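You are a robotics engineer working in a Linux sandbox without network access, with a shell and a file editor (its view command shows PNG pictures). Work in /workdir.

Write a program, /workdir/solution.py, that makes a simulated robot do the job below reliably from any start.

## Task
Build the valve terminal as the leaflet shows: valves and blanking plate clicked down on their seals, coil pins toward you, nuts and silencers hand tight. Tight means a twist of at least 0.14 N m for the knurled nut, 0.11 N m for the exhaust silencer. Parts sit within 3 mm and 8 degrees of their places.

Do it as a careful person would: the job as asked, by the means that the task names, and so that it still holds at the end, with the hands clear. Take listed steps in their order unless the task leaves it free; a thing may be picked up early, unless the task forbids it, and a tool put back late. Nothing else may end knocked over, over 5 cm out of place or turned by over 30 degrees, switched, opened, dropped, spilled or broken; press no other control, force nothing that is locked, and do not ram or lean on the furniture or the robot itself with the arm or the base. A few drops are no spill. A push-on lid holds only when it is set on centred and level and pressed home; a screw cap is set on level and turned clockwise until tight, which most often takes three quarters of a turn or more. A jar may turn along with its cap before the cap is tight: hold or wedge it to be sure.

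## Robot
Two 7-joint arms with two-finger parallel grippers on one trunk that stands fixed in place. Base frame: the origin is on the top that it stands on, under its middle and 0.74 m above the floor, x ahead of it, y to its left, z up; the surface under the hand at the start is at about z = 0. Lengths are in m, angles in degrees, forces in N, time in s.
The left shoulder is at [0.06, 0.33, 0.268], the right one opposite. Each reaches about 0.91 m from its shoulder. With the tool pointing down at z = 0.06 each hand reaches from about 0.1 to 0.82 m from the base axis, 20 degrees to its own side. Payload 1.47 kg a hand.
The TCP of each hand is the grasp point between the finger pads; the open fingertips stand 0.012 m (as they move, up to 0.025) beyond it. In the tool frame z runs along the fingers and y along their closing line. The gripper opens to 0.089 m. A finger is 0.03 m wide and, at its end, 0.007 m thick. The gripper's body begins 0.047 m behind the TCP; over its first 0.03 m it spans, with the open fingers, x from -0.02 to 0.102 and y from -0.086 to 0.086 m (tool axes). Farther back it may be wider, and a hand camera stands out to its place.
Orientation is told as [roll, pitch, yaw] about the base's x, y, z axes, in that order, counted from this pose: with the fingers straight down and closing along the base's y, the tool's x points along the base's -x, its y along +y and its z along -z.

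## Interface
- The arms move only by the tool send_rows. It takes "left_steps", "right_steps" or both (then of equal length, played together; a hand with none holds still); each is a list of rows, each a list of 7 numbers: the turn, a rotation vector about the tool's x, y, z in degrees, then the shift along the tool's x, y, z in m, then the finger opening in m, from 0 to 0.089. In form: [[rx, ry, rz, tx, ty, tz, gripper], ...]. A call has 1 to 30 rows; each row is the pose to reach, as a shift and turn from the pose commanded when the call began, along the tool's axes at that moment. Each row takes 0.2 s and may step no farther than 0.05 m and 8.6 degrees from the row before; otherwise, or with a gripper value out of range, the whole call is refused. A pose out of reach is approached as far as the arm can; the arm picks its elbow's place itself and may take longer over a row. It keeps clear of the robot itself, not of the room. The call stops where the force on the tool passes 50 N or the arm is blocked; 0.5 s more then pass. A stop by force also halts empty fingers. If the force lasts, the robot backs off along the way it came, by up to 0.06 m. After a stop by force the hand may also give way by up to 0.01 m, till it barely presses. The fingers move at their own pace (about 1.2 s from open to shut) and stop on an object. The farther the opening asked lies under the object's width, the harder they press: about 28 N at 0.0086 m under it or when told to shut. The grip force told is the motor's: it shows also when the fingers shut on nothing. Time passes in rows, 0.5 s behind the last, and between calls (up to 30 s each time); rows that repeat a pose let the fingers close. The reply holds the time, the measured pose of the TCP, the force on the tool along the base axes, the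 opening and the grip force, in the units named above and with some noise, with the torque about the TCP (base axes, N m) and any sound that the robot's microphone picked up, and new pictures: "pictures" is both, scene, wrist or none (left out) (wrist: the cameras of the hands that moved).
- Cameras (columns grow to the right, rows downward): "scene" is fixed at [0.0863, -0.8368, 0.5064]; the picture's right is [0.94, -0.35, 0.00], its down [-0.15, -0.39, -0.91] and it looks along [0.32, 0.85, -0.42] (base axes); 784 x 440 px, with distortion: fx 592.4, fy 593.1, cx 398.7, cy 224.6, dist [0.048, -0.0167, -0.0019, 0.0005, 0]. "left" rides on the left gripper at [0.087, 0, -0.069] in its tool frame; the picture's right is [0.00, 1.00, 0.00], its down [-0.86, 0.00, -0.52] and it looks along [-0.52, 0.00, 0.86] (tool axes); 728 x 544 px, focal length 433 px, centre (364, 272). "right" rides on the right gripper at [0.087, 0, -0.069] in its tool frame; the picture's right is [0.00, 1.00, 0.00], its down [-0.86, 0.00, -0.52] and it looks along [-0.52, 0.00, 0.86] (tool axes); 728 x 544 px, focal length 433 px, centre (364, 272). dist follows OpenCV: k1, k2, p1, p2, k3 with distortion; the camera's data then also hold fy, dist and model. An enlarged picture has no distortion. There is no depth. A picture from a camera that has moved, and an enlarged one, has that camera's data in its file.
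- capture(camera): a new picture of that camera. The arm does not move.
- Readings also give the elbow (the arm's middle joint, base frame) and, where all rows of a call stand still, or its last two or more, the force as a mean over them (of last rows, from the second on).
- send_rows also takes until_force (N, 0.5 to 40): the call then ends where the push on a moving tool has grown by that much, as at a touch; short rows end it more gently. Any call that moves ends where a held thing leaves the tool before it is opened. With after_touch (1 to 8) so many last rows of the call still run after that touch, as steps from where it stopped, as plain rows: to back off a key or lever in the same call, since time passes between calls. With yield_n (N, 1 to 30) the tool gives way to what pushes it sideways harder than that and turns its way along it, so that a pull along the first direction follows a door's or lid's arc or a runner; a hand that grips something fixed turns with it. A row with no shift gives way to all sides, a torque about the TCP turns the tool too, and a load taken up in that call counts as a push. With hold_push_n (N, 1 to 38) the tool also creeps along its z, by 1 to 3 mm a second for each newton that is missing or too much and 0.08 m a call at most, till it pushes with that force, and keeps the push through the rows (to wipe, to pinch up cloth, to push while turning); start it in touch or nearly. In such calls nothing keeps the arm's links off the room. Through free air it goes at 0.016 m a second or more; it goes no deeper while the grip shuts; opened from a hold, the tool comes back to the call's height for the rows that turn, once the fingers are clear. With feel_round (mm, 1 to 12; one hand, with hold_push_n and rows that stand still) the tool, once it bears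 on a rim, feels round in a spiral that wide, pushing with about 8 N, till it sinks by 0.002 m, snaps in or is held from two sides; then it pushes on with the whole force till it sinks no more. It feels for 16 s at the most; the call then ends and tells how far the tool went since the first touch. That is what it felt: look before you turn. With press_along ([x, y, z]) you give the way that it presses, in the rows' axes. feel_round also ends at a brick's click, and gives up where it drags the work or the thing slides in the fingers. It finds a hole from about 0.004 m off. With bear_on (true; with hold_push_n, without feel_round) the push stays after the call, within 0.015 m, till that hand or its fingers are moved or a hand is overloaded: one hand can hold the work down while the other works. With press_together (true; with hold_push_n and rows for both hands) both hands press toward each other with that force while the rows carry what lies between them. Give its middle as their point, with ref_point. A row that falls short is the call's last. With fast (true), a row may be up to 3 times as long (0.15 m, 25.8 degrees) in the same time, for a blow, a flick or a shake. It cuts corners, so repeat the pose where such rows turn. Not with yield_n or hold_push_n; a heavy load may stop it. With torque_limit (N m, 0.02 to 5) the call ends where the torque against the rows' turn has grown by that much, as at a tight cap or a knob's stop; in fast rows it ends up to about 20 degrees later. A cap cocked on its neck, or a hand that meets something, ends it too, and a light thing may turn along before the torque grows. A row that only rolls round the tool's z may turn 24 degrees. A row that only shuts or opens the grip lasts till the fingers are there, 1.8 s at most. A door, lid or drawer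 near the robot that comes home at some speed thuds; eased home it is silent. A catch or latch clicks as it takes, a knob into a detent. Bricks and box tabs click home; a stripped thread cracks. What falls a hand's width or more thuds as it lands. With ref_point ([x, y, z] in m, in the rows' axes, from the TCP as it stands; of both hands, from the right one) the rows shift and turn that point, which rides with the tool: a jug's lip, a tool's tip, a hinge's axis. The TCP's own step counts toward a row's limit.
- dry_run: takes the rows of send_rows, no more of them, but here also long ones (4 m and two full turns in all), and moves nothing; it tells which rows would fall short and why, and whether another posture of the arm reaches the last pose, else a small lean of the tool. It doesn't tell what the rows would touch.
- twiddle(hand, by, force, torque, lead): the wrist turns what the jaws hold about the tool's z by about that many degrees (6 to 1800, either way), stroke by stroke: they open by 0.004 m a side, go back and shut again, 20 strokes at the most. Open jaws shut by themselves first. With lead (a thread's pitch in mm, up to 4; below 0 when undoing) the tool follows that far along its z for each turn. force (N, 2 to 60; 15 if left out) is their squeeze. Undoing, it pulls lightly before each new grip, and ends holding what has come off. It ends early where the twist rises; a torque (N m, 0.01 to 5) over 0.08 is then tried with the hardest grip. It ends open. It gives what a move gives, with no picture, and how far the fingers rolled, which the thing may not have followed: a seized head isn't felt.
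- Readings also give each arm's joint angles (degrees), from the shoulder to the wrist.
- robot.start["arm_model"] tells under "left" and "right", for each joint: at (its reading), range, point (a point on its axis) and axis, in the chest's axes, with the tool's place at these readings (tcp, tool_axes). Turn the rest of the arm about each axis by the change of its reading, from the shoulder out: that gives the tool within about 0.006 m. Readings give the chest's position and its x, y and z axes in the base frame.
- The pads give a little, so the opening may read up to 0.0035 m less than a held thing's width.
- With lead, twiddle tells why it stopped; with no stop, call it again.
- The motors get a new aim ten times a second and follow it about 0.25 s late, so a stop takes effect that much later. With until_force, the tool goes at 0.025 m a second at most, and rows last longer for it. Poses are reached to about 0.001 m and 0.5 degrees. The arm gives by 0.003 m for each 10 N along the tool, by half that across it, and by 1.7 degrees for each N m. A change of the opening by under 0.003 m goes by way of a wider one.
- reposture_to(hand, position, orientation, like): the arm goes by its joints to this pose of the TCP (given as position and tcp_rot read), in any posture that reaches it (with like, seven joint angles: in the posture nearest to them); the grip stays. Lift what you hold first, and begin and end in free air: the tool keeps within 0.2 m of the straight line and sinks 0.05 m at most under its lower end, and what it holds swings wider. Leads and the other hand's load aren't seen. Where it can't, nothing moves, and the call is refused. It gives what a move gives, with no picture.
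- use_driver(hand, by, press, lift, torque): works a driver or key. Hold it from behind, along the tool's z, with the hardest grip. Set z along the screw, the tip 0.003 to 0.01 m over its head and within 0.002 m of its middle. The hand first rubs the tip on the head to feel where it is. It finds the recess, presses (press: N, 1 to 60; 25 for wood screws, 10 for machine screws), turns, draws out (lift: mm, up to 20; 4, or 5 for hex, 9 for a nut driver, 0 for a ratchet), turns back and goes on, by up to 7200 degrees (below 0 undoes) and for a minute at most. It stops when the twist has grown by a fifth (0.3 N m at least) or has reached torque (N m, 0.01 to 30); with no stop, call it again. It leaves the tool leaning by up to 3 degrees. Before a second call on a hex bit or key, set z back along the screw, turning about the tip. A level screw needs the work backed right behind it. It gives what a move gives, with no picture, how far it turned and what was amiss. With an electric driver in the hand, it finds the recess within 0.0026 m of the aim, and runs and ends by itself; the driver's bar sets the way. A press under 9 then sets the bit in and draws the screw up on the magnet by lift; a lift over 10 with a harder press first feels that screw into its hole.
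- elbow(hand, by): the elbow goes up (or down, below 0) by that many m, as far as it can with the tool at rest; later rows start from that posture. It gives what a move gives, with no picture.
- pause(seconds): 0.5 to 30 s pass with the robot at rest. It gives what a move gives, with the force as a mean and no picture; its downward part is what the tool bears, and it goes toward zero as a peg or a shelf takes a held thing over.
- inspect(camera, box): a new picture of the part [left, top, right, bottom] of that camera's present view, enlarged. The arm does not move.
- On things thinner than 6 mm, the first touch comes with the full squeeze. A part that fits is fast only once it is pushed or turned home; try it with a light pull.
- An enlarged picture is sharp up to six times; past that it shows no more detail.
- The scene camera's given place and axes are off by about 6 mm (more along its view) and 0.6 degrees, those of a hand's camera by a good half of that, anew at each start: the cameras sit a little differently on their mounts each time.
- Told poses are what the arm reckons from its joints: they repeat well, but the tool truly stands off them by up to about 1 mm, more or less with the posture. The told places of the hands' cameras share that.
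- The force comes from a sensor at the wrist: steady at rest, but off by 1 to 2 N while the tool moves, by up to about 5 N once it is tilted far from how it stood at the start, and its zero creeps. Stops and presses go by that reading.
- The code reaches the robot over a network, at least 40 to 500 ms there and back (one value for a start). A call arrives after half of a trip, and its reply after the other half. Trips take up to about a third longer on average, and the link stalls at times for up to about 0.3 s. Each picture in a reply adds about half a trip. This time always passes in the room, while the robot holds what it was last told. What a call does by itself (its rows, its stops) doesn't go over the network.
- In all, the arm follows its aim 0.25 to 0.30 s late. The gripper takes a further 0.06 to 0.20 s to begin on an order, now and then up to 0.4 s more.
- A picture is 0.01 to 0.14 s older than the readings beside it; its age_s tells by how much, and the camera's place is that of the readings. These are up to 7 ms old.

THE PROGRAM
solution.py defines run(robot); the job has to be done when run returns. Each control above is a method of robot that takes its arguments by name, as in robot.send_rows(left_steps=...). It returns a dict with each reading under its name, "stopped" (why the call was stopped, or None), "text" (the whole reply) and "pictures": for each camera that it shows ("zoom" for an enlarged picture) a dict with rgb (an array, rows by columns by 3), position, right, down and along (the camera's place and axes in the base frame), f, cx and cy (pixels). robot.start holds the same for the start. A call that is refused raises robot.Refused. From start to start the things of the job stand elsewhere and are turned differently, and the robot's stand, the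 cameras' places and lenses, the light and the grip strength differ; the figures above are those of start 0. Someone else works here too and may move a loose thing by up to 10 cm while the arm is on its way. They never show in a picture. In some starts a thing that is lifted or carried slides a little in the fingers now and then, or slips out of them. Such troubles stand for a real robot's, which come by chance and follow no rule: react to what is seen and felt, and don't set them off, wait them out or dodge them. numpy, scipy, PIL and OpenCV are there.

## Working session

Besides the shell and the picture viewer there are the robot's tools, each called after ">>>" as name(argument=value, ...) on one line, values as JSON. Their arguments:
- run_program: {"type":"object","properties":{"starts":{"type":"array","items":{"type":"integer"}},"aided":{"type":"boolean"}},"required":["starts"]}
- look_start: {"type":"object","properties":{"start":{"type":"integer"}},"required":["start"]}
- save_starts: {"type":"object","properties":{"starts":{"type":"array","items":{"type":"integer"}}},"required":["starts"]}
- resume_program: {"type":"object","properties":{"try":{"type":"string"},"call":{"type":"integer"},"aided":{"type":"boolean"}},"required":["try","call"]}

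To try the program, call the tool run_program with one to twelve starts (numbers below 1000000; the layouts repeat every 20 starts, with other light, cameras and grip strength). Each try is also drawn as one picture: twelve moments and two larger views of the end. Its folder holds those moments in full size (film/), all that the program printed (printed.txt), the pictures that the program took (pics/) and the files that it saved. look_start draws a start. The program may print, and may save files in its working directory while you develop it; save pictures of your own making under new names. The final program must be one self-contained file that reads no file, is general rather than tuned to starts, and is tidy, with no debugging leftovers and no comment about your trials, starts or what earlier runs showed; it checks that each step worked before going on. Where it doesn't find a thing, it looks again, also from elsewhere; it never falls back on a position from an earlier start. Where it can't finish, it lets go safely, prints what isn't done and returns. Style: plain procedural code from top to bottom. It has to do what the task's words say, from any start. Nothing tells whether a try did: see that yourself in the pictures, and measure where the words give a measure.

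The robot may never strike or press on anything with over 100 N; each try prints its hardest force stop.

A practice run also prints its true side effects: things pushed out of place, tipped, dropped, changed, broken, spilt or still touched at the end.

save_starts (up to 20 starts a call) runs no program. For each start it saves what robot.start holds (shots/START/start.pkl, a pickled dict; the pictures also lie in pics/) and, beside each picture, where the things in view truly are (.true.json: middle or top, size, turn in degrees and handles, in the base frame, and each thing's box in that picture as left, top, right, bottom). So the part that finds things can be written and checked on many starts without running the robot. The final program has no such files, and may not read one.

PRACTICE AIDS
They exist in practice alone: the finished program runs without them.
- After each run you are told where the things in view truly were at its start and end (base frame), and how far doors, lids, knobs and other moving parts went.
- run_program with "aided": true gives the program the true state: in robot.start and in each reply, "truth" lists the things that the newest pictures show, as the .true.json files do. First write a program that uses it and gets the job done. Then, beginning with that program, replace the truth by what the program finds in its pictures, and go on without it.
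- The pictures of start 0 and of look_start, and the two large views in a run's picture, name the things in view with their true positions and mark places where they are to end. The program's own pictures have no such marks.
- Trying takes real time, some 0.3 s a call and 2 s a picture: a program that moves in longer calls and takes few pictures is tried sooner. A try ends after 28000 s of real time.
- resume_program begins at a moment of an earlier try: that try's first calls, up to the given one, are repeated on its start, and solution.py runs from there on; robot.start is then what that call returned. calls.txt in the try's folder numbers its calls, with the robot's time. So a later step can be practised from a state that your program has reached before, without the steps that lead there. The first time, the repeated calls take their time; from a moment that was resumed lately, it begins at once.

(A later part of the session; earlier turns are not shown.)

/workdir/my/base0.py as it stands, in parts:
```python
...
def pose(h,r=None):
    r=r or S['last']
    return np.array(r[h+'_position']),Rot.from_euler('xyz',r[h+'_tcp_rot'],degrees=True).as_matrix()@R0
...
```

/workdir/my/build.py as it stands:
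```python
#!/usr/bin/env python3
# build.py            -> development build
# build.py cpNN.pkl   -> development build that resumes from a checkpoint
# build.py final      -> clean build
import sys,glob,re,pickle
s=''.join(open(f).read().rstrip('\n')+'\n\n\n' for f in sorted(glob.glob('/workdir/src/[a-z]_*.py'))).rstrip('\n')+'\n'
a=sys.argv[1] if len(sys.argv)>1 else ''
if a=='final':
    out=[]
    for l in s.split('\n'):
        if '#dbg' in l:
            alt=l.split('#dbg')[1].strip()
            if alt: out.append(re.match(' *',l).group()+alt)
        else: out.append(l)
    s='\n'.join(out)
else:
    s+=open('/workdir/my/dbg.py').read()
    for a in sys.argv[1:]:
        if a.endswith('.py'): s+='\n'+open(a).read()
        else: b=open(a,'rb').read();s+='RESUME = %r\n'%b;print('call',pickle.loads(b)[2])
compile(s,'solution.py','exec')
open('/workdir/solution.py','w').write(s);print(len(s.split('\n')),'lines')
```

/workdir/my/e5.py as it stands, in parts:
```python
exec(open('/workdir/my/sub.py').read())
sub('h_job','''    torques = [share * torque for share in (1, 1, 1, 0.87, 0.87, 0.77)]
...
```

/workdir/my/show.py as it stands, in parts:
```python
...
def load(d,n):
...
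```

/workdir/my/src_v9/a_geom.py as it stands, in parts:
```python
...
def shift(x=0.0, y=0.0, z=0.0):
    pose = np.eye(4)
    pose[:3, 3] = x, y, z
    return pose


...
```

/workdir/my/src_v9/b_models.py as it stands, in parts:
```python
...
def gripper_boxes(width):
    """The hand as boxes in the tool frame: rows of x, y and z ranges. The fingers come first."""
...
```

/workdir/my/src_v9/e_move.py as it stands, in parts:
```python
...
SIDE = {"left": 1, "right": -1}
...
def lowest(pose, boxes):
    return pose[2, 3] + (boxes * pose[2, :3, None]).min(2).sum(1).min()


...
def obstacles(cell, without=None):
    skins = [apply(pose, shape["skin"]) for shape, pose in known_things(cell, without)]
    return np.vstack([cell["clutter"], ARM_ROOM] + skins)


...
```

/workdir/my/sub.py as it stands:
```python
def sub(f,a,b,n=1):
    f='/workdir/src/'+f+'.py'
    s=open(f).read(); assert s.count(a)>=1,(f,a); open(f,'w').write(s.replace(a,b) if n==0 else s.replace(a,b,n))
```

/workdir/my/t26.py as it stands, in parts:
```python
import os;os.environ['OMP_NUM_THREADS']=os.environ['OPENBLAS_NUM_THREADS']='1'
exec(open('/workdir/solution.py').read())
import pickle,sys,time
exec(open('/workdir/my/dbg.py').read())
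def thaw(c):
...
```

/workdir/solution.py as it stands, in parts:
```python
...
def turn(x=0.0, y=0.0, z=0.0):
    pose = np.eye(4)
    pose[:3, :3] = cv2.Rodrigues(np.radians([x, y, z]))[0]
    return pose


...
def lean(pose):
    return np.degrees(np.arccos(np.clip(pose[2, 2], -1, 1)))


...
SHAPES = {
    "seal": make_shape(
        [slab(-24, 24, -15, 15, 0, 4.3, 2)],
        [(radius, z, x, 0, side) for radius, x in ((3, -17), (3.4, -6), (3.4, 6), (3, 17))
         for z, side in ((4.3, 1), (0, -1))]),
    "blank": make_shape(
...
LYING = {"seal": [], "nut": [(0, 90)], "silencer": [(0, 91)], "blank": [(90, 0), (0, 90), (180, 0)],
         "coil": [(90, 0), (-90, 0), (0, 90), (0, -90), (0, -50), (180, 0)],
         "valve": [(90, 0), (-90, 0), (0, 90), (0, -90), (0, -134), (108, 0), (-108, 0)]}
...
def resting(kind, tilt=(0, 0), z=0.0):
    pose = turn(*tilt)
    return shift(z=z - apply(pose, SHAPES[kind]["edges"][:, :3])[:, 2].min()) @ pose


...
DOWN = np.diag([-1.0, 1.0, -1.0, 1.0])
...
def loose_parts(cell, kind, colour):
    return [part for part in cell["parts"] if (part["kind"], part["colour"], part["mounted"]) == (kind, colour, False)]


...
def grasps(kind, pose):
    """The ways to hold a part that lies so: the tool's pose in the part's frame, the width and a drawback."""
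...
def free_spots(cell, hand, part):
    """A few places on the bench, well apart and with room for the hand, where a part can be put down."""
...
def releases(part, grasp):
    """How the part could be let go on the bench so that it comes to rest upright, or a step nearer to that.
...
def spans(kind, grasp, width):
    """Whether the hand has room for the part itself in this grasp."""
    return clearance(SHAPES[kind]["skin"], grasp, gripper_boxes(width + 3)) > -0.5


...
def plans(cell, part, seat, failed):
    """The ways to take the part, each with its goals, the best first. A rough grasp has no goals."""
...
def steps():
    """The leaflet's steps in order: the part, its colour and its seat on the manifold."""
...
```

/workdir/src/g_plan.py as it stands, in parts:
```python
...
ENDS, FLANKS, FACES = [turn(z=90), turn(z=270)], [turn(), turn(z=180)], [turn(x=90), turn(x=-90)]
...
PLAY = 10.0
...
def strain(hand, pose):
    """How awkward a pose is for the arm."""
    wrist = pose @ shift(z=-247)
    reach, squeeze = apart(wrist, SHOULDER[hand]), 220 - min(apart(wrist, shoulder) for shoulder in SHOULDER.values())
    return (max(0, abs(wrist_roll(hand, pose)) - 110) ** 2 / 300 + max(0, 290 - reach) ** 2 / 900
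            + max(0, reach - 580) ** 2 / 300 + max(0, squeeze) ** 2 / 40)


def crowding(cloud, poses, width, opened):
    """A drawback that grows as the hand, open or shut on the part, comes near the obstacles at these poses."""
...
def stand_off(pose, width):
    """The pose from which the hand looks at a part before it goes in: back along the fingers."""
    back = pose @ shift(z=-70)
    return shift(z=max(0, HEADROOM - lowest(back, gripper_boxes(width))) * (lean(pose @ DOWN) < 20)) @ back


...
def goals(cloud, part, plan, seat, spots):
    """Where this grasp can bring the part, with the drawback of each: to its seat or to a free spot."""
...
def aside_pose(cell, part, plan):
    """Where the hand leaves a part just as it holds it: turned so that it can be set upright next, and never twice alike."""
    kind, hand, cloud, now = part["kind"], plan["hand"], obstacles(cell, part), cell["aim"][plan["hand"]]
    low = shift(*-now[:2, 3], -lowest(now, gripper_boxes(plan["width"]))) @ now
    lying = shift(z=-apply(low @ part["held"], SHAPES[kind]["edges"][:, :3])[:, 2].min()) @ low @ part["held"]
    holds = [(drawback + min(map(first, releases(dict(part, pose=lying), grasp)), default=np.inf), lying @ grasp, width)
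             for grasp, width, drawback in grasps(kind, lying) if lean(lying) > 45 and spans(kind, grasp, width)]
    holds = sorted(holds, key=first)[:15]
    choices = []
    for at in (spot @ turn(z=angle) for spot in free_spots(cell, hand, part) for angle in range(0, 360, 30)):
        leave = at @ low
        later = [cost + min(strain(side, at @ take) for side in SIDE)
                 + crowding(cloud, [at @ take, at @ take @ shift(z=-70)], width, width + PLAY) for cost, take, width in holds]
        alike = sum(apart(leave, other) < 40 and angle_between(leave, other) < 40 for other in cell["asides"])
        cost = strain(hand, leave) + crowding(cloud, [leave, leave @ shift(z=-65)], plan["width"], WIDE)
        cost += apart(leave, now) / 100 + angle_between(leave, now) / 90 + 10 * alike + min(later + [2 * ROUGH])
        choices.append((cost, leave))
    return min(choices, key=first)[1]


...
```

```bash
cd /workdir && cat src/h_job.py | grep -v '#dbg$'
```

```text
# ---------------------------------------------------------------- handling one part

SQUEEZE = {"seal": 6.0}
# How far above its seat a part first meets the pins, the stem or the port.
ENTRY = {"seal": 12, "blank": 8, "valve": 8, "coil": 36, "nut": 9, "silencer": 11}
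# The torque to tighten to (N m) and the length of the thread.
THREADS = {"nut": (0.2, 7.5), "silencer": (0.18, 5.0)}
LEAD, SNUG = 1.25, 0.07


def holding(cell, hand, width):
    return cell["reading"][hand + "_gripper_force"] > 4 and max(1, width - 5) < opening(cell, hand) < width + 3


def measure_held(part, view, sliding):
    """Find how the part sits in the fingers. Tells whether the picture bears that out."""
    tool, kind, fingers = view["fingers"][1], part["kind"], [view["fingers"]]
    views = [dict(view, open=np.ones_like(view["open"]))]
    guesses = [(*sweep(views, SHAPES[kind], tool @ part["held"], lattice(1.5, 0.5, tool[:3, :2].T), 0.6, fingers),
                [3, 1, 0.1, 0.2, 0.3])]
    for tilt in (0, -6, 6, -12, 12) if sliding else ():
        pose = moved(tool @ part["held"], tool @ shift(z=15), [0, 0, 0, 0, tilt, 0])
        score, pose = sweep(views, SHAPES[kind], pose, lattice(12, 1, tool[:3, 0:3:2].T), 0.6, fingers)
        guesses.append((0.9 * score, pose, [5, 1, 5, 0.5, 10]))
    _, pose, freedom = max(guesses, key=first)
    freedom = np.array(freedom + [2 * (SYMMETRY[kind] > 1)])
    pose, share = refine(views, SHAPES[kind], pose, freedom, (1.5, 1, 0.6), fingers, tool)
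    part["held"] = inverse(tool) @ pose
    return share > 0.45 and likeness(views, kind, pose, fingers) > 0.6


def back_away(cell, hand, width):
    """Open the fingers a little and draw the hand back from what it held."""
    set_grip(cell, hand, width + 7)
    glide(cell, hand, cell["aim"][hand] @ shift(z=-20), 8)
    glide(cell, hand, cell["aim"][hand] @ shift(z=-45))


def comes_free(cell, hand, pull=4.0):
    """Raise what the hand grips a little, with no more than a light pull. Tells whether it came along."""
    push = max(0, cell["reading"][hand + "_contact_force"][2])
    risen = glide(cell, hand, shift(z=12) @ cell["aim"][hand], pull / 8, until_force=min(40, pull + push))
    return risen and cell["reading"][hand + "_contact_force"][2] > -pull - 1


def approach(cell, part, plan):
    """Go to the part and look at it once more. Gives the pose to grip it in, or None if it isn't as planned."""
    hand, planned = plan["hand"], part["pose"]
    cell["grip"][hand] = min(WIDE, plan["width"] + PLAY)
    arrived = travel(cell, hand, stand_off(planned @ plan["grasp"], cell["grip"][hand]))
    view = look(cell, hand)
    take_stock(cell, [view], part)
    seen = any(other is part for other in cell["parts"])
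    take = part["pose"] @ plan["grasp"]
    if not (arrived and seen) or apart(planned, part["pose"]) > 6 or angle_between(planned, part["pose"]) > 8:
        return None
    if clearance(obstacles(cell, part), take, gripper_boxes(cell["grip"][hand])) < -2:
        return None
    return shift(*(cell["aim"][hand] - view["fingers"][1])[:3, 3]) @ take


def started(part, plan):
    """Whether the part already stands on its pins, stem or port."""
    return plan["direct"] and in_line(part["kind"], part["pose"], plan["goal"], ENTRY[part["kind"]] + 1)


def pick_up(cell, part, plan, take):
    """Grip the part and, unless it is started on its seat, lift it. Tells whether the hand holds it."""
    hand, above = plan["hand"], cell["aim"][plan["hand"]]
    if not glide(cell, hand, take, 5, until_force=7) and not plan["rough"]:
        if np.linalg.norm((cell["aim"][hand] - take)[:3, 3]) > 3:
            glide(cell, hand, above)
            return False
    set_grip(cell, hand, 0 if plan["rough"] else plan["width"] - SQUEEZE.get(part["kind"], 10.0))
    part["held"] = inverse(plan["grasp"])
    if plan["rough"]:
        plan["width"] = opening(cell, hand) + 1
    elif holding(cell, hand, plan["width"]):
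        view = look(cell, hand)
        part["held"][2, 3] = (inverse(view["fingers"][1]) @ part["pose"])[2, 3]
        measure_held(part, view, False)
    if holding(cell, hand, plan["width"]):
        # A part that lies on the terminal may be caught on a mounted one, so it is pulled more gently.
        pull = 7 if nearby([(SHAPES["manifold"], cell["manifold"])], (*take[:2, 3], DECK), 25) else 20
        if started(part, plan) or comes_free(cell, hand, pull) and glide(cell, hand, above, 15):
            return True
    back_away(cell, hand, max(plan["width"], opening(cell, hand)))
    return False


def as_seen(cell, view, seat, others):
    """Where this view shows the seat, going by the edges of the manifold and the mounted parts near it."""
    things = [(SHAPES["manifold"], cell["manifold"])]
    things += [(SHAPES[part["kind"]], part["pose"]) for part in cell["parts"] if part["mounted"]]
    edges = np.vstack([np.c_[apply(pose, shape["edges"][:, :3]),
                             (shape["edges"][:, 3:12].reshape(-1, 3) @ pose[:3, :3].T).reshape(-1, 9),
                             shape["edges"][:, 12]] for shape, pose in things])
    near = np.linalg.norm(edges[:, :2] - seat[:2, 3], axis=1) < (24 if seat[2, 3] > 50 else 65)
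    marks = {"edges": edges[near], "corners": seat[None, :3, 3],
             "planes": [planes @ inverse(pose) for shape, pose in things for planes in shape["planes"]]}
    _, error = sweep([view], marks, np.eye(4), lattice(3, 0.5), 0.6, others)
    error, share = refine([view], marks, error, np.array([3, 3, 0.3, 0, 0, 0]), (1.2, 0.8, 0.6), others)
    return error @ seat if share > 0.4 else seat


def aim(cell, part, plan):
    """Bring the held part right above its goal, by what the camera shows of both. Gives the goal as seen, or None."""
    hand, kind, goal = plan["hand"], part["kind"], plan["goal"]
    moved_on = travel(cell, hand, shift(z=ENTRY[kind] + 22) @ goal @ inverse(part["held"]), part)
    for attempt in range(5):
        if not (moved_on and holding(cell, hand, plan["width"])):
            return None
        view = look(cell, hand)
        well_held = measure_held(part, view, True) and abs(part["held"][0, 3]) < OFF_MIDDLE[kind]
        if plan["direct"] and not well_held:
            return None
        now = view["fingers"][1] @ part["held"]
        if plan["direct"] and attempt < 2:
            goal = as_seen(cell, view, plan["goal"], [view["fingers"], (SHAPES[kind], now)])
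        over = shift(z=ENTRY[kind] + 6) @ goal
        straight = angle_between(now, over) < (1.5 if attempt else 0.7)
        if attempt == 4 or straight and attempt and apart(now, over) < (0.5 if plan["direct"] else 3):
            break
        gain = 0.6 if attempt and apart(now, over) < 1.5 else 1.0
        change = shift(*gain * (over - now)[:3, 3]) if straight else over @ inverse(now)
        moved_on = glide(cell, hand, change @ cell["aim"][hand], 5)
    return goal


def height_above(cell, hand, part, goal):
    return (tool_pose(cell, hand) @ part["held"] - goal)[2, 3]


def lower(cell, hand, part, goal, force, beyond):
    """Lower the part toward the goal, and so far beyond it, until it bears."""
    glide(cell, hand, shift(z=-height_above(cell, hand, part, goal) - beyond) @ cell["aim"][hand], 1.5, until_force=force)


def feel_in(cell, hand, force):
    send(cell, hand, [cell["aim"][hand]] * 3, hold_push_n=force, feel_round=3)
    cell["aim"][hand] = tool_pose(cell, hand)


def slide_on(cell, part, plan, goal):
    """Thread a seal onto its pins or a coil onto its stem. Tells whether it went on."""
    hand, release = plan["hand"], shift(z=plan["short"]) @ goal
    lower(cell, hand, part, release, 5, 2)
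    if height_above(cell, hand, part, release) > 2.5 and holding(cell, hand, plan["width"]):
        feel_in(cell, hand, 8)
        glide(cell, hand, shift(z=max(0, -1 - height_above(cell, hand, part, release))) @ cell["aim"][hand], 3)
    return height_above(cell, hand, part, release) < 2.5


def click_down(cell, part, plan, goal):
    """Press a valve or the blanking plate onto its seal. Tells whether it latched."""
    hand = plan["hand"]
    lower(cell, hand, part, goal, 10, 5)
    for force in (15, 25):
        if not heard(cell, "snap") and holding(cell, hand, plan["width"]):
            feel_in(cell, hand, force)
    return heard(cell, "snap") or height_above(cell, hand, part, goal) < 1.5 and not comes_free(cell, hand)


def upside_down(cell, part, plan):
    """Change the plan for a nut that slides down its stem without taking the thread: it is to be turned over."""
    for _, end in goals(obstacles(cell, part), part, plan, plan["goal"], free_spots(cell, plan["hand"], part)):
        if not end["direct"]:
            plan.update(end, rest=end["rest"] @ OVER["nut"])
            return


def start_thread(cell, part, plan, goal):
    """Set a nut or silencer on its thread and turn it under a light push. Tells whether the thread took."""
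    hand, width, (_, length) = plan["hand"], plan["width"], THREADS[part["kind"]]
    lower(cell, hand, part, goal, 3.5, 0)
    if height_above(cell, hand, part, goal) > length + 2.5 and holding(cell, hand, width):
        feel_in(cell, hand, 4)
    if height_above(cell, hand, part, goal) > length + 3 or not holding(cell, hand, width):
        return False
    axis = cell["aim"][hand] @ shift(*part["held"][:2, 3])
    sweep_left = 150 + SIDE[hand] * cell["reading"][hand + "_joint angles"][6]
    send(cell, hand, [moved(cell["aim"][hand], axis, [0, 0, 0, 0, 0, angle]) for angle in np.arange(8, sweep_left, 8)][:27],
         hold_push_n=3, torque_limit=SNUG)
    cell["aim"][hand][2, 3] = tool_pose(cell, hand)[2, 3]
    height = height_above(cell, hand, part, goal)
    if part["kind"] == "nut" and height < 3 and comes_free(cell, hand):
        upside_down(cell, part, plan)
        return False
    return height < length + 1.5 and holding(cell, hand, width)


def turn_back(cell, hand, pose, width):
    """Let go and turn to this pose, with the fingers barely open so that they pass the neighbours."""
    cell["grip"][hand] = width + 5
    send(cell, hand, [cell["aim"][hand]] + line(hand, cell["aim"][hand], pose, 10, 20), fast=True)


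def screw_tight(cell, part, plan, goal):
    """Run a nut or silencer down in half turns, then tighten it. Tells whether it came tight."""
    hand, width, (torque, _) = plan["hand"], plan["width"], THREADS[part["kind"]]
    if not start_thread(cell, part, plan, goal):
        return False
    half_turns = 2 * height_above(cell, hand, part, goal) / LEAD
    height = goal[2, 3] + {"nut": 4, "silencer": 33}[part["kind"]] + tip_reach(width)
    axis = shift(*apply(cell["aim"][hand], (part["held"][0, 3], 0, 0))[:2], height)
    stroke = [axis @ turn(z=bearing(hand, axis) + 270 - angle) @ DOWN @ shift(z=LEAD * angle / 360 - 1.3)
              for angle in range(0, 181, 20)]
    # The fingers open wide after the tightening, so it has to end with them across the row of valves.
    across = min((axis @ turn(z=heading(cell["manifold"]) + angle) @ DOWN for angle in (-55, 125)),
                 key=lambda pose: abs(wrist_roll(hand, pose) - 40))
    efforts = [{"torque": share * torque, "force": force}
               for share, force in ((1, 20), (1, 24), (1, 28), (0.87, 28), (0.87, 32), (0.77, 32))]
    for count in range(24):
        turn_back(cell, hand, stroke[0], width)
        # The pads may slide round on a part that is down already, so the grip hardens once it should be.
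        set_grip(cell, hand, width - 5 - np.clip(count - half_turns, 0, 4))
        if not (efforts and holding(cell, hand, width)):
            break
        if not send(cell, hand, stroke, fast=True, torque_limit=SNUG):
            turn_back(cell, hand, across, width)
            command(cell, "twiddle", hand=hand, by=60, **efforts.pop(0))
            cell["aim"][hand], cell["grip"][hand] = tool_pose(cell, hand), opening(cell, hand)
            if "rose to the torque" in cell["reading"]["text"]:
                return True
    return False


FASTEN = {"seal": slide_on, "coil": slide_on, "valve": click_down, "blank": click_down,
          "nut": screw_tight, "silencer": screw_tight}


def fit_on_seat(views, kind, seat, reach, others):
    """The pose of a part within this reach of its seat, and the share of its edges that fit."""
    _, pose = sweep(views, SHAPES[kind], seat, lattice(reach, 0.5), 0.6, others)
    freedom = np.array([3, 3, reach / 4, 2, 2, 5 * (SYMMETRY[kind] > 1)])
    return refine(views, SHAPES[kind], pose, freedom, (1.5, 1, 0.7), others)


def sits(cell, view, part, seat):
    """Whether the view shows the part on its seat."""
    kind, others = part["kind"], nearby(known_things(cell, part), seat[:3, 3])
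    seat = as_seen(cell, view, seat, [(SHAPES[kind], seat)])
    pose, share = fit_on_seat([view], kind, seat, 2, others)
    return (share > 0.35 and apart(pose, seat) < 2.2 and angle_between(pose, seat) < 6
            and likeness([view], kind, pose, others) > 0.6)


def set_aside(cell, part, plan):
    """Put what the hand holds down on a free spot, tilted just as it is held."""
    hand, width, leave = plan["hand"], plan["width"], aside_pose(cell, part, plan)
    cell["asides"].append(leave)
    if travel(cell, hand, shift(z=60) @ leave, part) or holding(cell, hand, width):
        glide(cell, hand, shift(z=(leave - cell["aim"][hand])[2, 3]) @ cell["aim"][hand], 3, until_force=4)


def put_down(cell, part, plan, goal):
    lower(cell, plan["hand"], part, goal, 4, 3)
    return True


def deliver(cell, part, plan):
    """Carry the held part to its goal and leave it there. Tells whether it is where the plan wanted it."""
    hand, width, placed = plan["hand"], plan["width"], False
    for attempt in range(0 if plan["rough"] else 3):
        place = FASTEN[part["kind"]] if plan["direct"] else put_down
        goal = plan["goal"] if started(part, plan) and not attempt else aim(cell, part, plan)
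        placed = goal is not None and place(cell, part, plan, goal)
        if placed or not holding(cell, hand, width):
            break
        if goal is not None and not all(comes_free(cell, hand) for _ in range(0, ENTRY[part["kind"]] + 6, 12)):
            set_grip(cell, hand, width + 7)
            break
    if not placed and holding(cell, hand, opening(cell, hand)):
        set_aside(cell, part, plan)
    back_away(cell, hand, max(width, opening(cell, hand) - 4))
    if placed and plan["direct"] and not sits(cell, look(cell, hand), part, plan["rest"]):
        return any(sits(cell, view, part, plan["rest"]) for view in look_round(cell, plan["rest"][:3, 3], 180))
    return placed


def next_move(cell, parts, seat, failed):
    """The first of these parts that can be taken, and the plan for it."""
    for hand in SIDE:
        if twisted(cell, hand):
            park(cell, hand)
    for part in parts:
        plan = choose_plan(cell, part, seat, failed)
        if plan:
            return part, plan
    return None, None


def on_thread(kind, pose, seat):
    """The pose of a nut or silencer, set straight if it is seen about on the thread of this seat."""
    x, y, z = middle_of(kind, pose) - middle_of(kind, seat)
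    caught = np.hypot(x, y) < 3.5 and -3 < z < THREADS[kind][1] - 1 and abs(pose[2, 2]) > 0.95
    return shift(x / 2, y / 2, max(z, 0)) @ seat if caught else pose


def out_of_place(cell):
    """The mounted parts that a look round doesn't show on their seats, the lowest first. The seals are covered."""
    views = [view for y in (-70, 70) for view in look_round(cell, apply(cell["manifold"], (0, y, 0)), 190)]
    amiss = []
    for part in (part for part in cell["parts"] if part["mounted"] and part["kind"] != "seal"):
        kind, seat = part["kind"], part["pose"]
        pose, share = fit_on_seat(views, kind, seat, 6, nearby(known_things(cell, part), seat[:3, 3]))
        off = np.linalg.norm(middle_of(kind, pose) - middle_of(kind, seat))
        if share < 0.3 or off > 3 or angle_between(pose, seat) > 8:
            amiss.append(part)
    return sorted(amiss, key=lambda part: part["pose"][2, 3])


def remount(cell):
    """Mount anew what has left its seat when a latch was heard to let go. Tells whether that worked."""
    cell["unlatched"] = False
    amiss = out_of_place(cell)
    for part in amiss:
        forget(cell, part)
    return all(install(cell, part["kind"], part["colour"], part["pose"]) for part in amiss)


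def install(cell, kind, colour, seat):
    """Fetch a part of this sort and mount it on the seat. Tells whether that worked."""
    failed = []
    for _ in range(20):
        if cell["unlatched"] and not remount(cell):
            return False
        for entry in itertools.islice(cell["missing"], 4):
            search(cell, *entry)
        cell["missing"].clear()
        if not loose_parts(cell, kind, colour):
            search_everywhere(cell, kind, colour)
        parts = sorted(loose_parts(cell, kind, colour), key=lambda part: apart(part["pose"], seat))
        if parts and kind in SLIDES and in_line(kind, parts[0]["pose"], seat, 2.5):
            parts[0].update(pose=seat, mounted=True)
            return True
        if parts and kind in THREADS:
            parts[0]["pose"] = on_thread(kind, parts[0]["pose"], seat)
        part, plan = next_move(cell, parts, seat, failed)
        if plan is None:
            return False
        take = approach(cell, part, plan)
        held = take is not None and pick_up(cell, part, plan, take)
        if not held:
            failed.append(part["pose"] @ plan["grasp"])
        if held and deliver(cell, part, plan):
            part.update(pose=plan["rest"], mounted=plan["direct"])
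            if part["mounted"]:
                return True
        elif take is not None:
            forget(cell, part, cell["aim"][plan["hand"]][:3, 3])
    return False


# ---------------------------------------------------------------- the job

STATIONS = {"yellow": 2, "green": 1, "red": -1, "blue": -2}
# Tightening a nut drags the coil under it round by about this angle, so the coil is set on that much ahead.
DRAG = 2.0


def steps():
    """The leaflet's steps in order: the part, its colour and its seat on the manifold."""
    valves = [(colour, PITCH * station) for colour, station in STATIONS.items()]
    return ([("seal", "orange", shift(0, PITCH * station, DECK)) for station in range(2, -3, -1)]
            + [("blank", "grey", shift(0, 0, 34.4))]
            + [("valve", colour, shift(0, y, 34.4)) for colour, y in valves]
            + [("coil", "black", shift(9, y, 64.4) @ turn(z=DRAG)) for _, y in valves]
            + [("nut", "grey", shift(9, y, 91.3)) for _, y in valves]
            + [("silencer", "brown", shift(0, y, 19.3)) for y in (122, -122)])


def occupied(cell, seat):
    return any(part["mounted"] and np.linalg.norm((part["pose"] - cell["manifold"] @ seat)[:3, 3]) < 1
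               for part in cell["parts"])


def run(robot):
    cell = {"robot": robot, "reading": robot.start, "parts": [], "fixed": [(SHAPES["robot"], np.eye(4))],
            "clutter": np.zeros((0, 3)), "backdrop": {}, "before": None, "missing": [], "asides": [], "unlatched": False,
            "mount": dict.fromkeys(SIDE, np.eye(4)), "tint": dict.fromkeys(SIDE), "grip": dict.fromkeys(SIDE, WIDE)}
    cell["aim"], cell["ahead"] = {hand: tool_pose(cell, hand) for hand in SIDE}, {hand: [] for hand in SIDE}
    if resumed or survey(cell):  #dbg if survey(cell):
        for kind, colour, seat in list(left):  #dbg for kind, colour, seat in steps():
            if colour not in HUES and not any(part["mounted"] for part in cell["parts"] if part["kind"] == kind):
                picture_terminal(cell)
            if not install(cell, kind, colour, cell["manifold"] @ seat):
                break
        for part in out_of_place(cell):
            part["mounted"] = False
    for hand in SIDE:
        park(cell, hand)
    undone = [f"{colour} {kind}" for kind, colour, seat in steps() if not occupied(cell, seat)]
    print("Not done: " + ", ".join(undone) if undone else "The terminal is built.")
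```

```bash
cd /workdir && grep -n '"blank"' src/*.py | head -20; cat > my/t27.py <<'E'
import os;os.environ['OMP_NUM_THREADS']=os.environ['OPENBLAS_NUM_THREADS']='1'
exec(open('/workdir/solution.py').read())
import pickle,sys,time
exec(open('/workdir/my/dbg.py').read())
def thaw(c):
    c['fixed']=[(SHAPES[k],p) for k,p in c['fixed']];c['clutter']=c['clutter'].astype(float);return c
cell=thaw(pickle.load(open('runs/031_start83/cp05.pkl','rb'))[0]);kind,col,seat=steps()[5]
cell['asides']=[]
part=loose_parts(cell,kind,col)[0];spot=free_spots(cell,'left',part)[0]
print(LYING[kind])
for a in (0,45,90):
    part['pose']=spot@turn(z=a)@resting(kind,(180,0))
    G=list(grasps(kind,part['pose']))
    print(len(G),sum(spans(kind,g,w) for g,w,_ in G),sum(spans(kind,g,w) and len(list(releases(part,g)))>0 for g,w,_ in G))
    for g,w,d in G:
        R=list(releases(part,g))
        if R and spans(kind,g,w) and a==0: print('  ',w,round(d,1),round(lean(part['pose']@g@DOWN)),[round(r[0],1) for r in R])
    n=0
    for i,(plan,ends) in enumerate(plans(cell,part,cell['manifold']@seat,[])):
        if not plan['rough']:
            print(a,i,plan['hand'],plan['width'],len(ends));n+=1
            if n>1:break
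E
timeout 200 python3 my/t27.py
```

```text
src/b_models.py:13:    "blank": make_shape(
src/b_models.py:49:    "blank": list(itertools.product((-20, -10, 0, 10, 20), (-10, 0, 10), (12, 17))),
src/b_models.py:57:    "blank": [("pit", shade, np.vstack([circle(1.5, z, x, sides=8) for x in (-17, 17)]))
src/b_models.py:65:BLOB_SIZE = {"seal": 11, "blank": 11, "valve": 11, "coil": 10, "nut": 6, "silencer": 7}
src/b_models.py:66:SYMMETRY = {"seal": 180, "blank": 180, "valve": 360, "coil": 360, "nut": 1, "silencer": 1}
src/b_models.py:70:LYING = {"seal": [], "nut": [(0, 90)], "silencer": [(0, 91)], "blank": [(90, 0), (0, 90), (180, 0)],
src/d_scene.py:191:    outside = np.clip(1.2 - (3.3 if kind == "blank" else 1.6) * np.sum(spill) / (len(spill) + 20), 0.2, 1)
src/f_stock.py:4:       ("coil", "black"): 4, ("silencer", "brown"): 2, ("blank", "grey"): 1, ("nut", "grey"): 4}
src/f_stock.py:5:PASS_MARK = {"seal": 0.35, "valve": 0.25, "coil": 0.36, "silencer": 0.3, "blank": 0.27, "nut": 0.32}
src/g_plan.py:8:    "blank": [((0, 0, 9), ENDS, 50, 6, 0), ((0, 0, 9), FLANKS, 30, 6, 4)],
src/g_plan.py:19:OFF_MIDDLE = {"seal": 5, "blank": 5, "valve": 5, "coil": 12, "nut": 3, "silencer": 12}
src/g_plan.py:98:    halfway = {"coil": [(0, 90)], "blank": [(90, 0), (-90, 0)], "valve": [(0, -90), (90, 0), (-90, 0)],
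src/h_job.py:5:ENTRY = {"seal": 12, "blank": 8, "valve": 8, "coil": 36, "nut": 9, "silencer": 11}
src/h_job.py:240:FASTEN = {"seal": slide_on, "coil": slide_on, "valve": click_down, "blank": click_down,
src/h_job.py:381:            + [("blank", "grey", shift(0, 0, 34.4))]
[(90, 0), (0, 90), (180, 0)]
52 52 24
   50 4.9 15 [np.float64(37.2)]
   50 7.0 30 [np.float64(36.0), np.float64(39.1)]
   50 9.2 45 [np.float64(34.8), np.float64(37.9), np.float64(41.0)]
   50 10.8 60 [np.float64(33.5), np.float64(36.6), np.float64(39.8)]
   50 12.4 75 [np.float64(26.0), np.float64(32.2), np.float64(35.4), np.float64(38.5)]
   50 12.4 75 [np.float64(26.0), np.float64(32.2), np.float64(35.4), np.float64(38.5)]
   50 10.8 60 [np.float64(33.5), np.float64(36.6), np.float64(39.8)]
   50 9.2 45 [np.float64(34.8), np.float64(37.9), np.float64(41.0)]
   50 7.0 30 [np.float64(36.0), np.float64(39.1)]
   50 4.9 15 [np.float64(37.2)]
   50 4.9 15 [np.float64(37.2)]
   50 7.0 30 [np.float64(36.0), np.float64(39.1)]
   50 9.2 45 [np.float64(34.8), np.float64(37.9), np.float64(41.0)]
   50 10.8 60 [np.float64(33.5), np.float64(36.6), np.float64(39.8)]
   50 12.4 75 [np.float64(26.0), np.float64(32.2), np.float64(35.4), np.float64(38.5)]
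   50 12.4 75 [np.float64(26.0), np.float64(32.2), np.float64(35.4), np.float64(38.5)]
   50 10.8 60 [np.float64(33.5), np.float64(36.6), np.float64(39.8)]
   50 9.2 45 [np.float64(34.8), np.float64(37.9), np.float64(41.0)]
   50 7.0 30 [np.float64(36.0), np.float64(39.1)]
   50 4.9 15 [np.float64(37.2)]
   30 16.4 75 [np.float64(26.0)]
   30 16.4 75 [np.float64(26.0)]
   30 16.4 75 [np.float64(26.0)]
   30 16.4 75 [np.float64(26.0)]
52 52 24
52 52 24
```

```bash
cd /workdir && cat >> my/t27.py <<'E'
cloud=obstacles(cell,part)
for a in (0,90):
  part['pose']=spot@turn(z=a)@resting(kind,(180,0));pose=part['pose']
  for hand in SIDE:
    spots=free_spots(cell,hand,part)
    for g,w,d in grasps(kind,pose):
        if list(releases(part,g)):
            take=pose@g
            c=crowding(cloud,[take,take@shift(z=-30),stand_off(take,w+PLAY)],w,w+PLAY)
            E=goals(cloud,part,{'hand':hand,'grasp':g,'width':w},cell['manifold']@seat,spots)
            print(a,hand,w,round(d,1),round(lean(take@DOWN)),'strain',round(strain(hand,take)),'crowd',c,'ends',[round(e[0]) for e in E[:3]])
E
timeout 200 python3 my/t27.py | tail -96 | grep -v 'crowd inf'
```

```text
0 left 50 4.9 15 strain 0 crowd 0 ends []
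0 left 50 7.0 30 strain 0 crowd 0 ends []
0 left 50 9.2 45 strain 0 crowd 0 ends []
0 left 50 10.8 60 strain 0 crowd 0 ends []
0 left 50 7.0 30 strain 0 crowd 2.858784132790328 ends []
0 left 50 4.9 15 strain 0 crowd 0 ends []
0 left 50 4.9 15 strain 0 crowd 0 ends []
0 left 50 7.0 30 strain 0 crowd 0 ends []
0 left 50 9.2 45 strain 0 crowd 0 ends []
0 left 50 7.0 30 strain 0 crowd 0 ends []
0 left 50 4.9 15 strain 0 crowd 0 ends []
0 right 50 4.9 15 strain 358 crowd 0 ends []
0 right 50 7.0 30 strain 495 crowd 0 ends []
0 right 50 9.2 45 strain 634 crowd 0 ends []
0 right 50 10.8 60 strain 756 crowd 0 ends []
0 right 50 7.0 30 strain 97 crowd 2.858784132790328 ends []
0 right 50 4.9 15 strain 167 crowd 0 ends []
0 right 50 4.9 15 strain 161 crowd 0 ends []
0 right 50 7.0 30 strain 91 crowd 0 ends []
0 right 50 9.2 45 strain 47 crowd 0 ends []
0 right 50 7.0 30 strain 489 crowd 0 ends []
0 right 50 4.9 15 strain 352 crowd 0 ends []
90 left 50 4.9 15 strain 0 crowd 0 ends []
90 left 50 7.0 30 strain 0 crowd 0 ends []
90 left 50 7.0 30 strain 0 crowd 0 ends []
90 left 50 4.9 15 strain 0 crowd 0 ends []
90 left 50 4.9 15 strain 11 crowd 0 ends []
90 left 50 7.0 30 strain 11 crowd 0 ends []
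90 left 50 7.0 30 strain 11 crowd 0 ends []
90 left 50 4.9 15 strain 11 crowd 0 ends []
90 right 50 4.9 15 strain 201 crowd 0 ends []
90 right 50 7.0 30 strain 162 crowd 0 ends []
90 right 50 7.0 30 strain 380 crowd 0 ends []
90 right 50 4.9 15 strain 304 crowd 0 ends []
90 right 50 4.9 15 strain 304 crowd 0 ends []
90 right 50 7.0 30 strain 380 crowd 0 ends []
90 right 50 7.0 30 strain 162 crowd 0 ends []
90 right 50 4.9 15 strain 201 crowd 0 ends []
```

```bash
cd /workdir && cat >> my/t27.py <<'E'
print('----')
part['pose']=spot@resting(kind,(180,0));pose=part['pose'];hand='left'
for g,w,d in list(grasps(kind,pose)):
    for c,held,rest in releases(part,g):
        leave=spot@held@g;b=np.vstack([gripper_boxes(w)[:2],gripper_boxes(w+30)])
        print(round(lean(pose@g@DOWN)),round(lean(leave@DOWN)),leave[2,3].round(1),'tips',round(lowest(leave,b[:2]),1),'body',round(lowest(leave,b[4:]),1),crowding(cloud,[leave,leave@shift(z=-65)],w,w+30))
E
timeout 200 python3 my/t27.py | sed -n '/----/,$p' | head -30; grep -n "def gripper_boxes" -A16 src/*.py; grep -n "def resting" -A8 src/*.py; sed -n 10,18p src/b_models.py
```

```text
----
15 75 10.3 tips -10.1 body -82.4 inf
30 60 15.2 tips -9.2 body -51.8 inf
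30 75 12.0 tips -8.4 body -80.7 inf
45 45 20.1 tips -6.6 body -16.6 inf
45 60 16.8 tips -7.6 body -50.2 inf
45 75 12.4 tips -8.0 body -80.2 inf
60 30 24.7 tips -2.6 body 14.7 inf
60 45 21.8 tips -4.9 body -14.9 inf
60 60 17.5 tips -6.9 body -49.5 inf
75 75 10.8 tips -9.6 body -81.9 inf
75 15 28.5 tips 2.6 body 21.0 0
75 30 26.4 tips -0.8 body 16.5 inf
75 45 22.6 tips -4.2 body -14.2 inf
75 75 10.8 tips -9.6 body -27.6 inf
75 15 28.5 tips 2.6 body 21.0 0
75 30 26.4 tips -0.8 body 16.5 0
75 45 22.6 tips -4.2 body 10.8 inf
60 30 24.7 tips -2.6 body 14.7 inf
60 45 21.8 tips -4.9 body 10.1 inf
60 60 17.5 tips -6.9 body 4.8 inf
45 45 20.1 tips -6.6 body 8.4 inf
45 60 16.8 tips -7.6 body 4.2 inf
45 75 12.4 tips -8.0 body -26.0 inf
30 60 15.2 tips -9.2 body 2.5 inf
30 75 12.0 tips -8.4 body -26.4 inf
15 75 10.3 tips -10.1 body -28.1 inf
15 75 10.3 tips -10.1 body -82.4 inf
30 60 15.2 tips -9.2 body -51.8 inf
30 75 12.0 tips -8.4 body -80.7 inf
src/b_models.py:112:def gripper_boxes(width):
src/b_models.py-113-    """The hand as boxes in the tool frame: rows of x, y and z ranges. The fingers come first."""
src/b_models.py-114-    tip, pad = tip_reach(width), width / 2
src/b_models.py-115-    finger = [(15, pad, pad + 7, tip - 55, tip), (12, pad, pad + 12.5, tip - 55, tip - 11),
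src/b_models.py-116-              (15, pad, pad + 17, tip - 65, tip - 39), (8, pad, pad + 32, tip - 70, tip - 50),
src/b_models.py-117-              (6, pad, pad + 49, tip - 90, tip - 62)]
src/b_models.py-118-    boxes = [[(-x, x), sorted((side * y0, side * y1)), (z0, z1)] for x, y0, y1, z0, z1 in finger for side in (-1, 1)]
src/b_models.py-119-    return np.array(boxes + [
src/b_models.py-120-        [(-26, 26), (-52, 52), (-80, -44)], [(-40, 40), (-54, 54), (-150, -80)], [(-62, 0), (-22, 22), (-127, -83)],
src/b_models.py-121-        [(62, 112), (-24, 24), (-105, -60)], [(0, 90), (-10, 10), (-134, -85)],
src/b_models.py-122-        [(-48, 48), (-48, 48), (-220, -150)], [(-55, 55), (-55, 55), (-320, -220)]], float)
src/b_models.py-123-
src/b_models.py-124-
src/b_models.py-125-def finger_shape(width):
src/b_models.py-126-    solids = [slab(*box.ravel()) for box in gripper_boxes(width)[:8]]
src/b_models.py-127-    return {"solids": solids, "planes": [planes_of(corners) for corners in solids]}
src/b_models.py-128-
src/b_models.py:77:def resting(kind, tilt=(0, 0), z=0.0):
src/b_models.py-78-    pose = turn(*tilt)
src/b_models.py-79-    return shift(z=z - apply(pose, SHAPES[kind]["edges"][:, :3])[:, 2].min()) @ pose
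src/b_models.py-80-
src/b_models.py-81-
src/b_models.py-82-def all_rests(kind):
src/b_models.py-83-    return [resting(kind, tilt) for tilt in [(0, 0)] + LYING[kind]] + [shift(z=RACK)]
src/b_models.py-84-
src/b_models.py-85-
        [slab(-24, 24, -15, 15, 0, 4.3, 2)],
        [(radius, z, x, 0, side) for radius, x in ((3, -17), (3.4, -6), (3.4, 6), (3, 17))
         for z, side in ((4.3, 1), (0, -1))]),
    "blank": make_shape(
        [slab(-24.8, 24.8, -14.6, 14.6, 0.2, 9.6, 0.9), slab(-24.5, 24.5, -14.55, 14.55, 9.6, 17.6, 0.9)], PIN_HOLES),
    "valve": make_shape(
        [slab(-25, 25, -15, 15, 0, 10, 0.6), slab(-24.9, 24.9, -14.9, 14.9, 10, 29.7, 0.6),
         np.vstack([slab(-24.7, -6.7, -14.5, 14.5, 29.7, 32), slab(-24.7, -8.7, -14.5, 14.5, 34, 34)]),
         lathe([(5, 29.7), (5, 56), (4, 57)], 9), lathe([(4, 57), (4, 64.5), (3, 66)], 9)],
```

```bash
cd /workdir && python3 - <<'E'
exec(open('my/sub.py').read())
sub('g_plan','''"blank": [((0, 0, 9), ENDS, 50, 6, 0), ((0, 0, 9), FLANKS, 30, 6, 4)],''','''"blank": [((0, 0, 9), ENDS, 50, 6, 0), ((0, 0, 9), FLANKS, 30, 6, 4), ((0, 0, 5), ENDS, 50, 2, 5)],''')
sub('g_plan','''"""Where the hand leaves a part just as it holds it: turned so that it can be set upright next, and never twice alike."""''','''"""Where the hand leaves a part as it holds it: turned so that it can be set upright next, never twice alike."""''')
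E
python3 my/build.py final && python3 my/lint.py && timeout 280 python3 my/t26.py 031_start83 5
```

```text
1788 lines
unused {'run'}
[(1328, 126)]
['    return np.degrees(np.arccos(np.clip((np.trace(a[:3, :3].T @ b[:3, :3]) - 1) / 2, -1, 1)))', '    print("Not done: " + ", ".join(undone) if undone else "The terminal is built.")']
blank (90, 0) <465.3 419.4 0.0 y-0> PD PD PD PD 0.0
blank (0, 90) <465.3 419.4 0.0 y-0> PD PD PD PD 0.0
blank (180, 0) <465.3 419.4 0.0 y-0> PPD PPD PPD PPD 0.0
```

```bash
cd /workdir && sed -n 1328p solution.py; awk 'length>124{print FNR": "length}' solution.py
```

```text
                 + crowding(cloud, [at @ take, at @ take @ shift(z=-70)], width, width + PLAY) for cost, take, width in holds]
1328: 126
```

```bash
cd /workdir && python3 - <<'E'
exec(open('my/sub.py').read())
sub('g_plan','''width, width + PLAY) for cost, take, width in holds]''','''width, width + PLAY)
                 for cost, take, width in holds]''')
E
python3 my/build.py final && python3 my/lint.py && cp solution.py my/solution_v10.py && rm -rf my/src_v10 && cp -r src my/src_v10; df -h /workdir | tail -1
```

```text
1789 lines
unused {'run'}
[]
['    return np.degrees(np.arccos(np.clip((np.trace(a[:3, :3].T @ b[:3, :3]) - 1) / 2, -1, 1)))', '    print("Not done: " + ", ".join(undone) if undone else "The terminal is built.")']
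/dev/vda        252G  9.8G   72G  12% /
```

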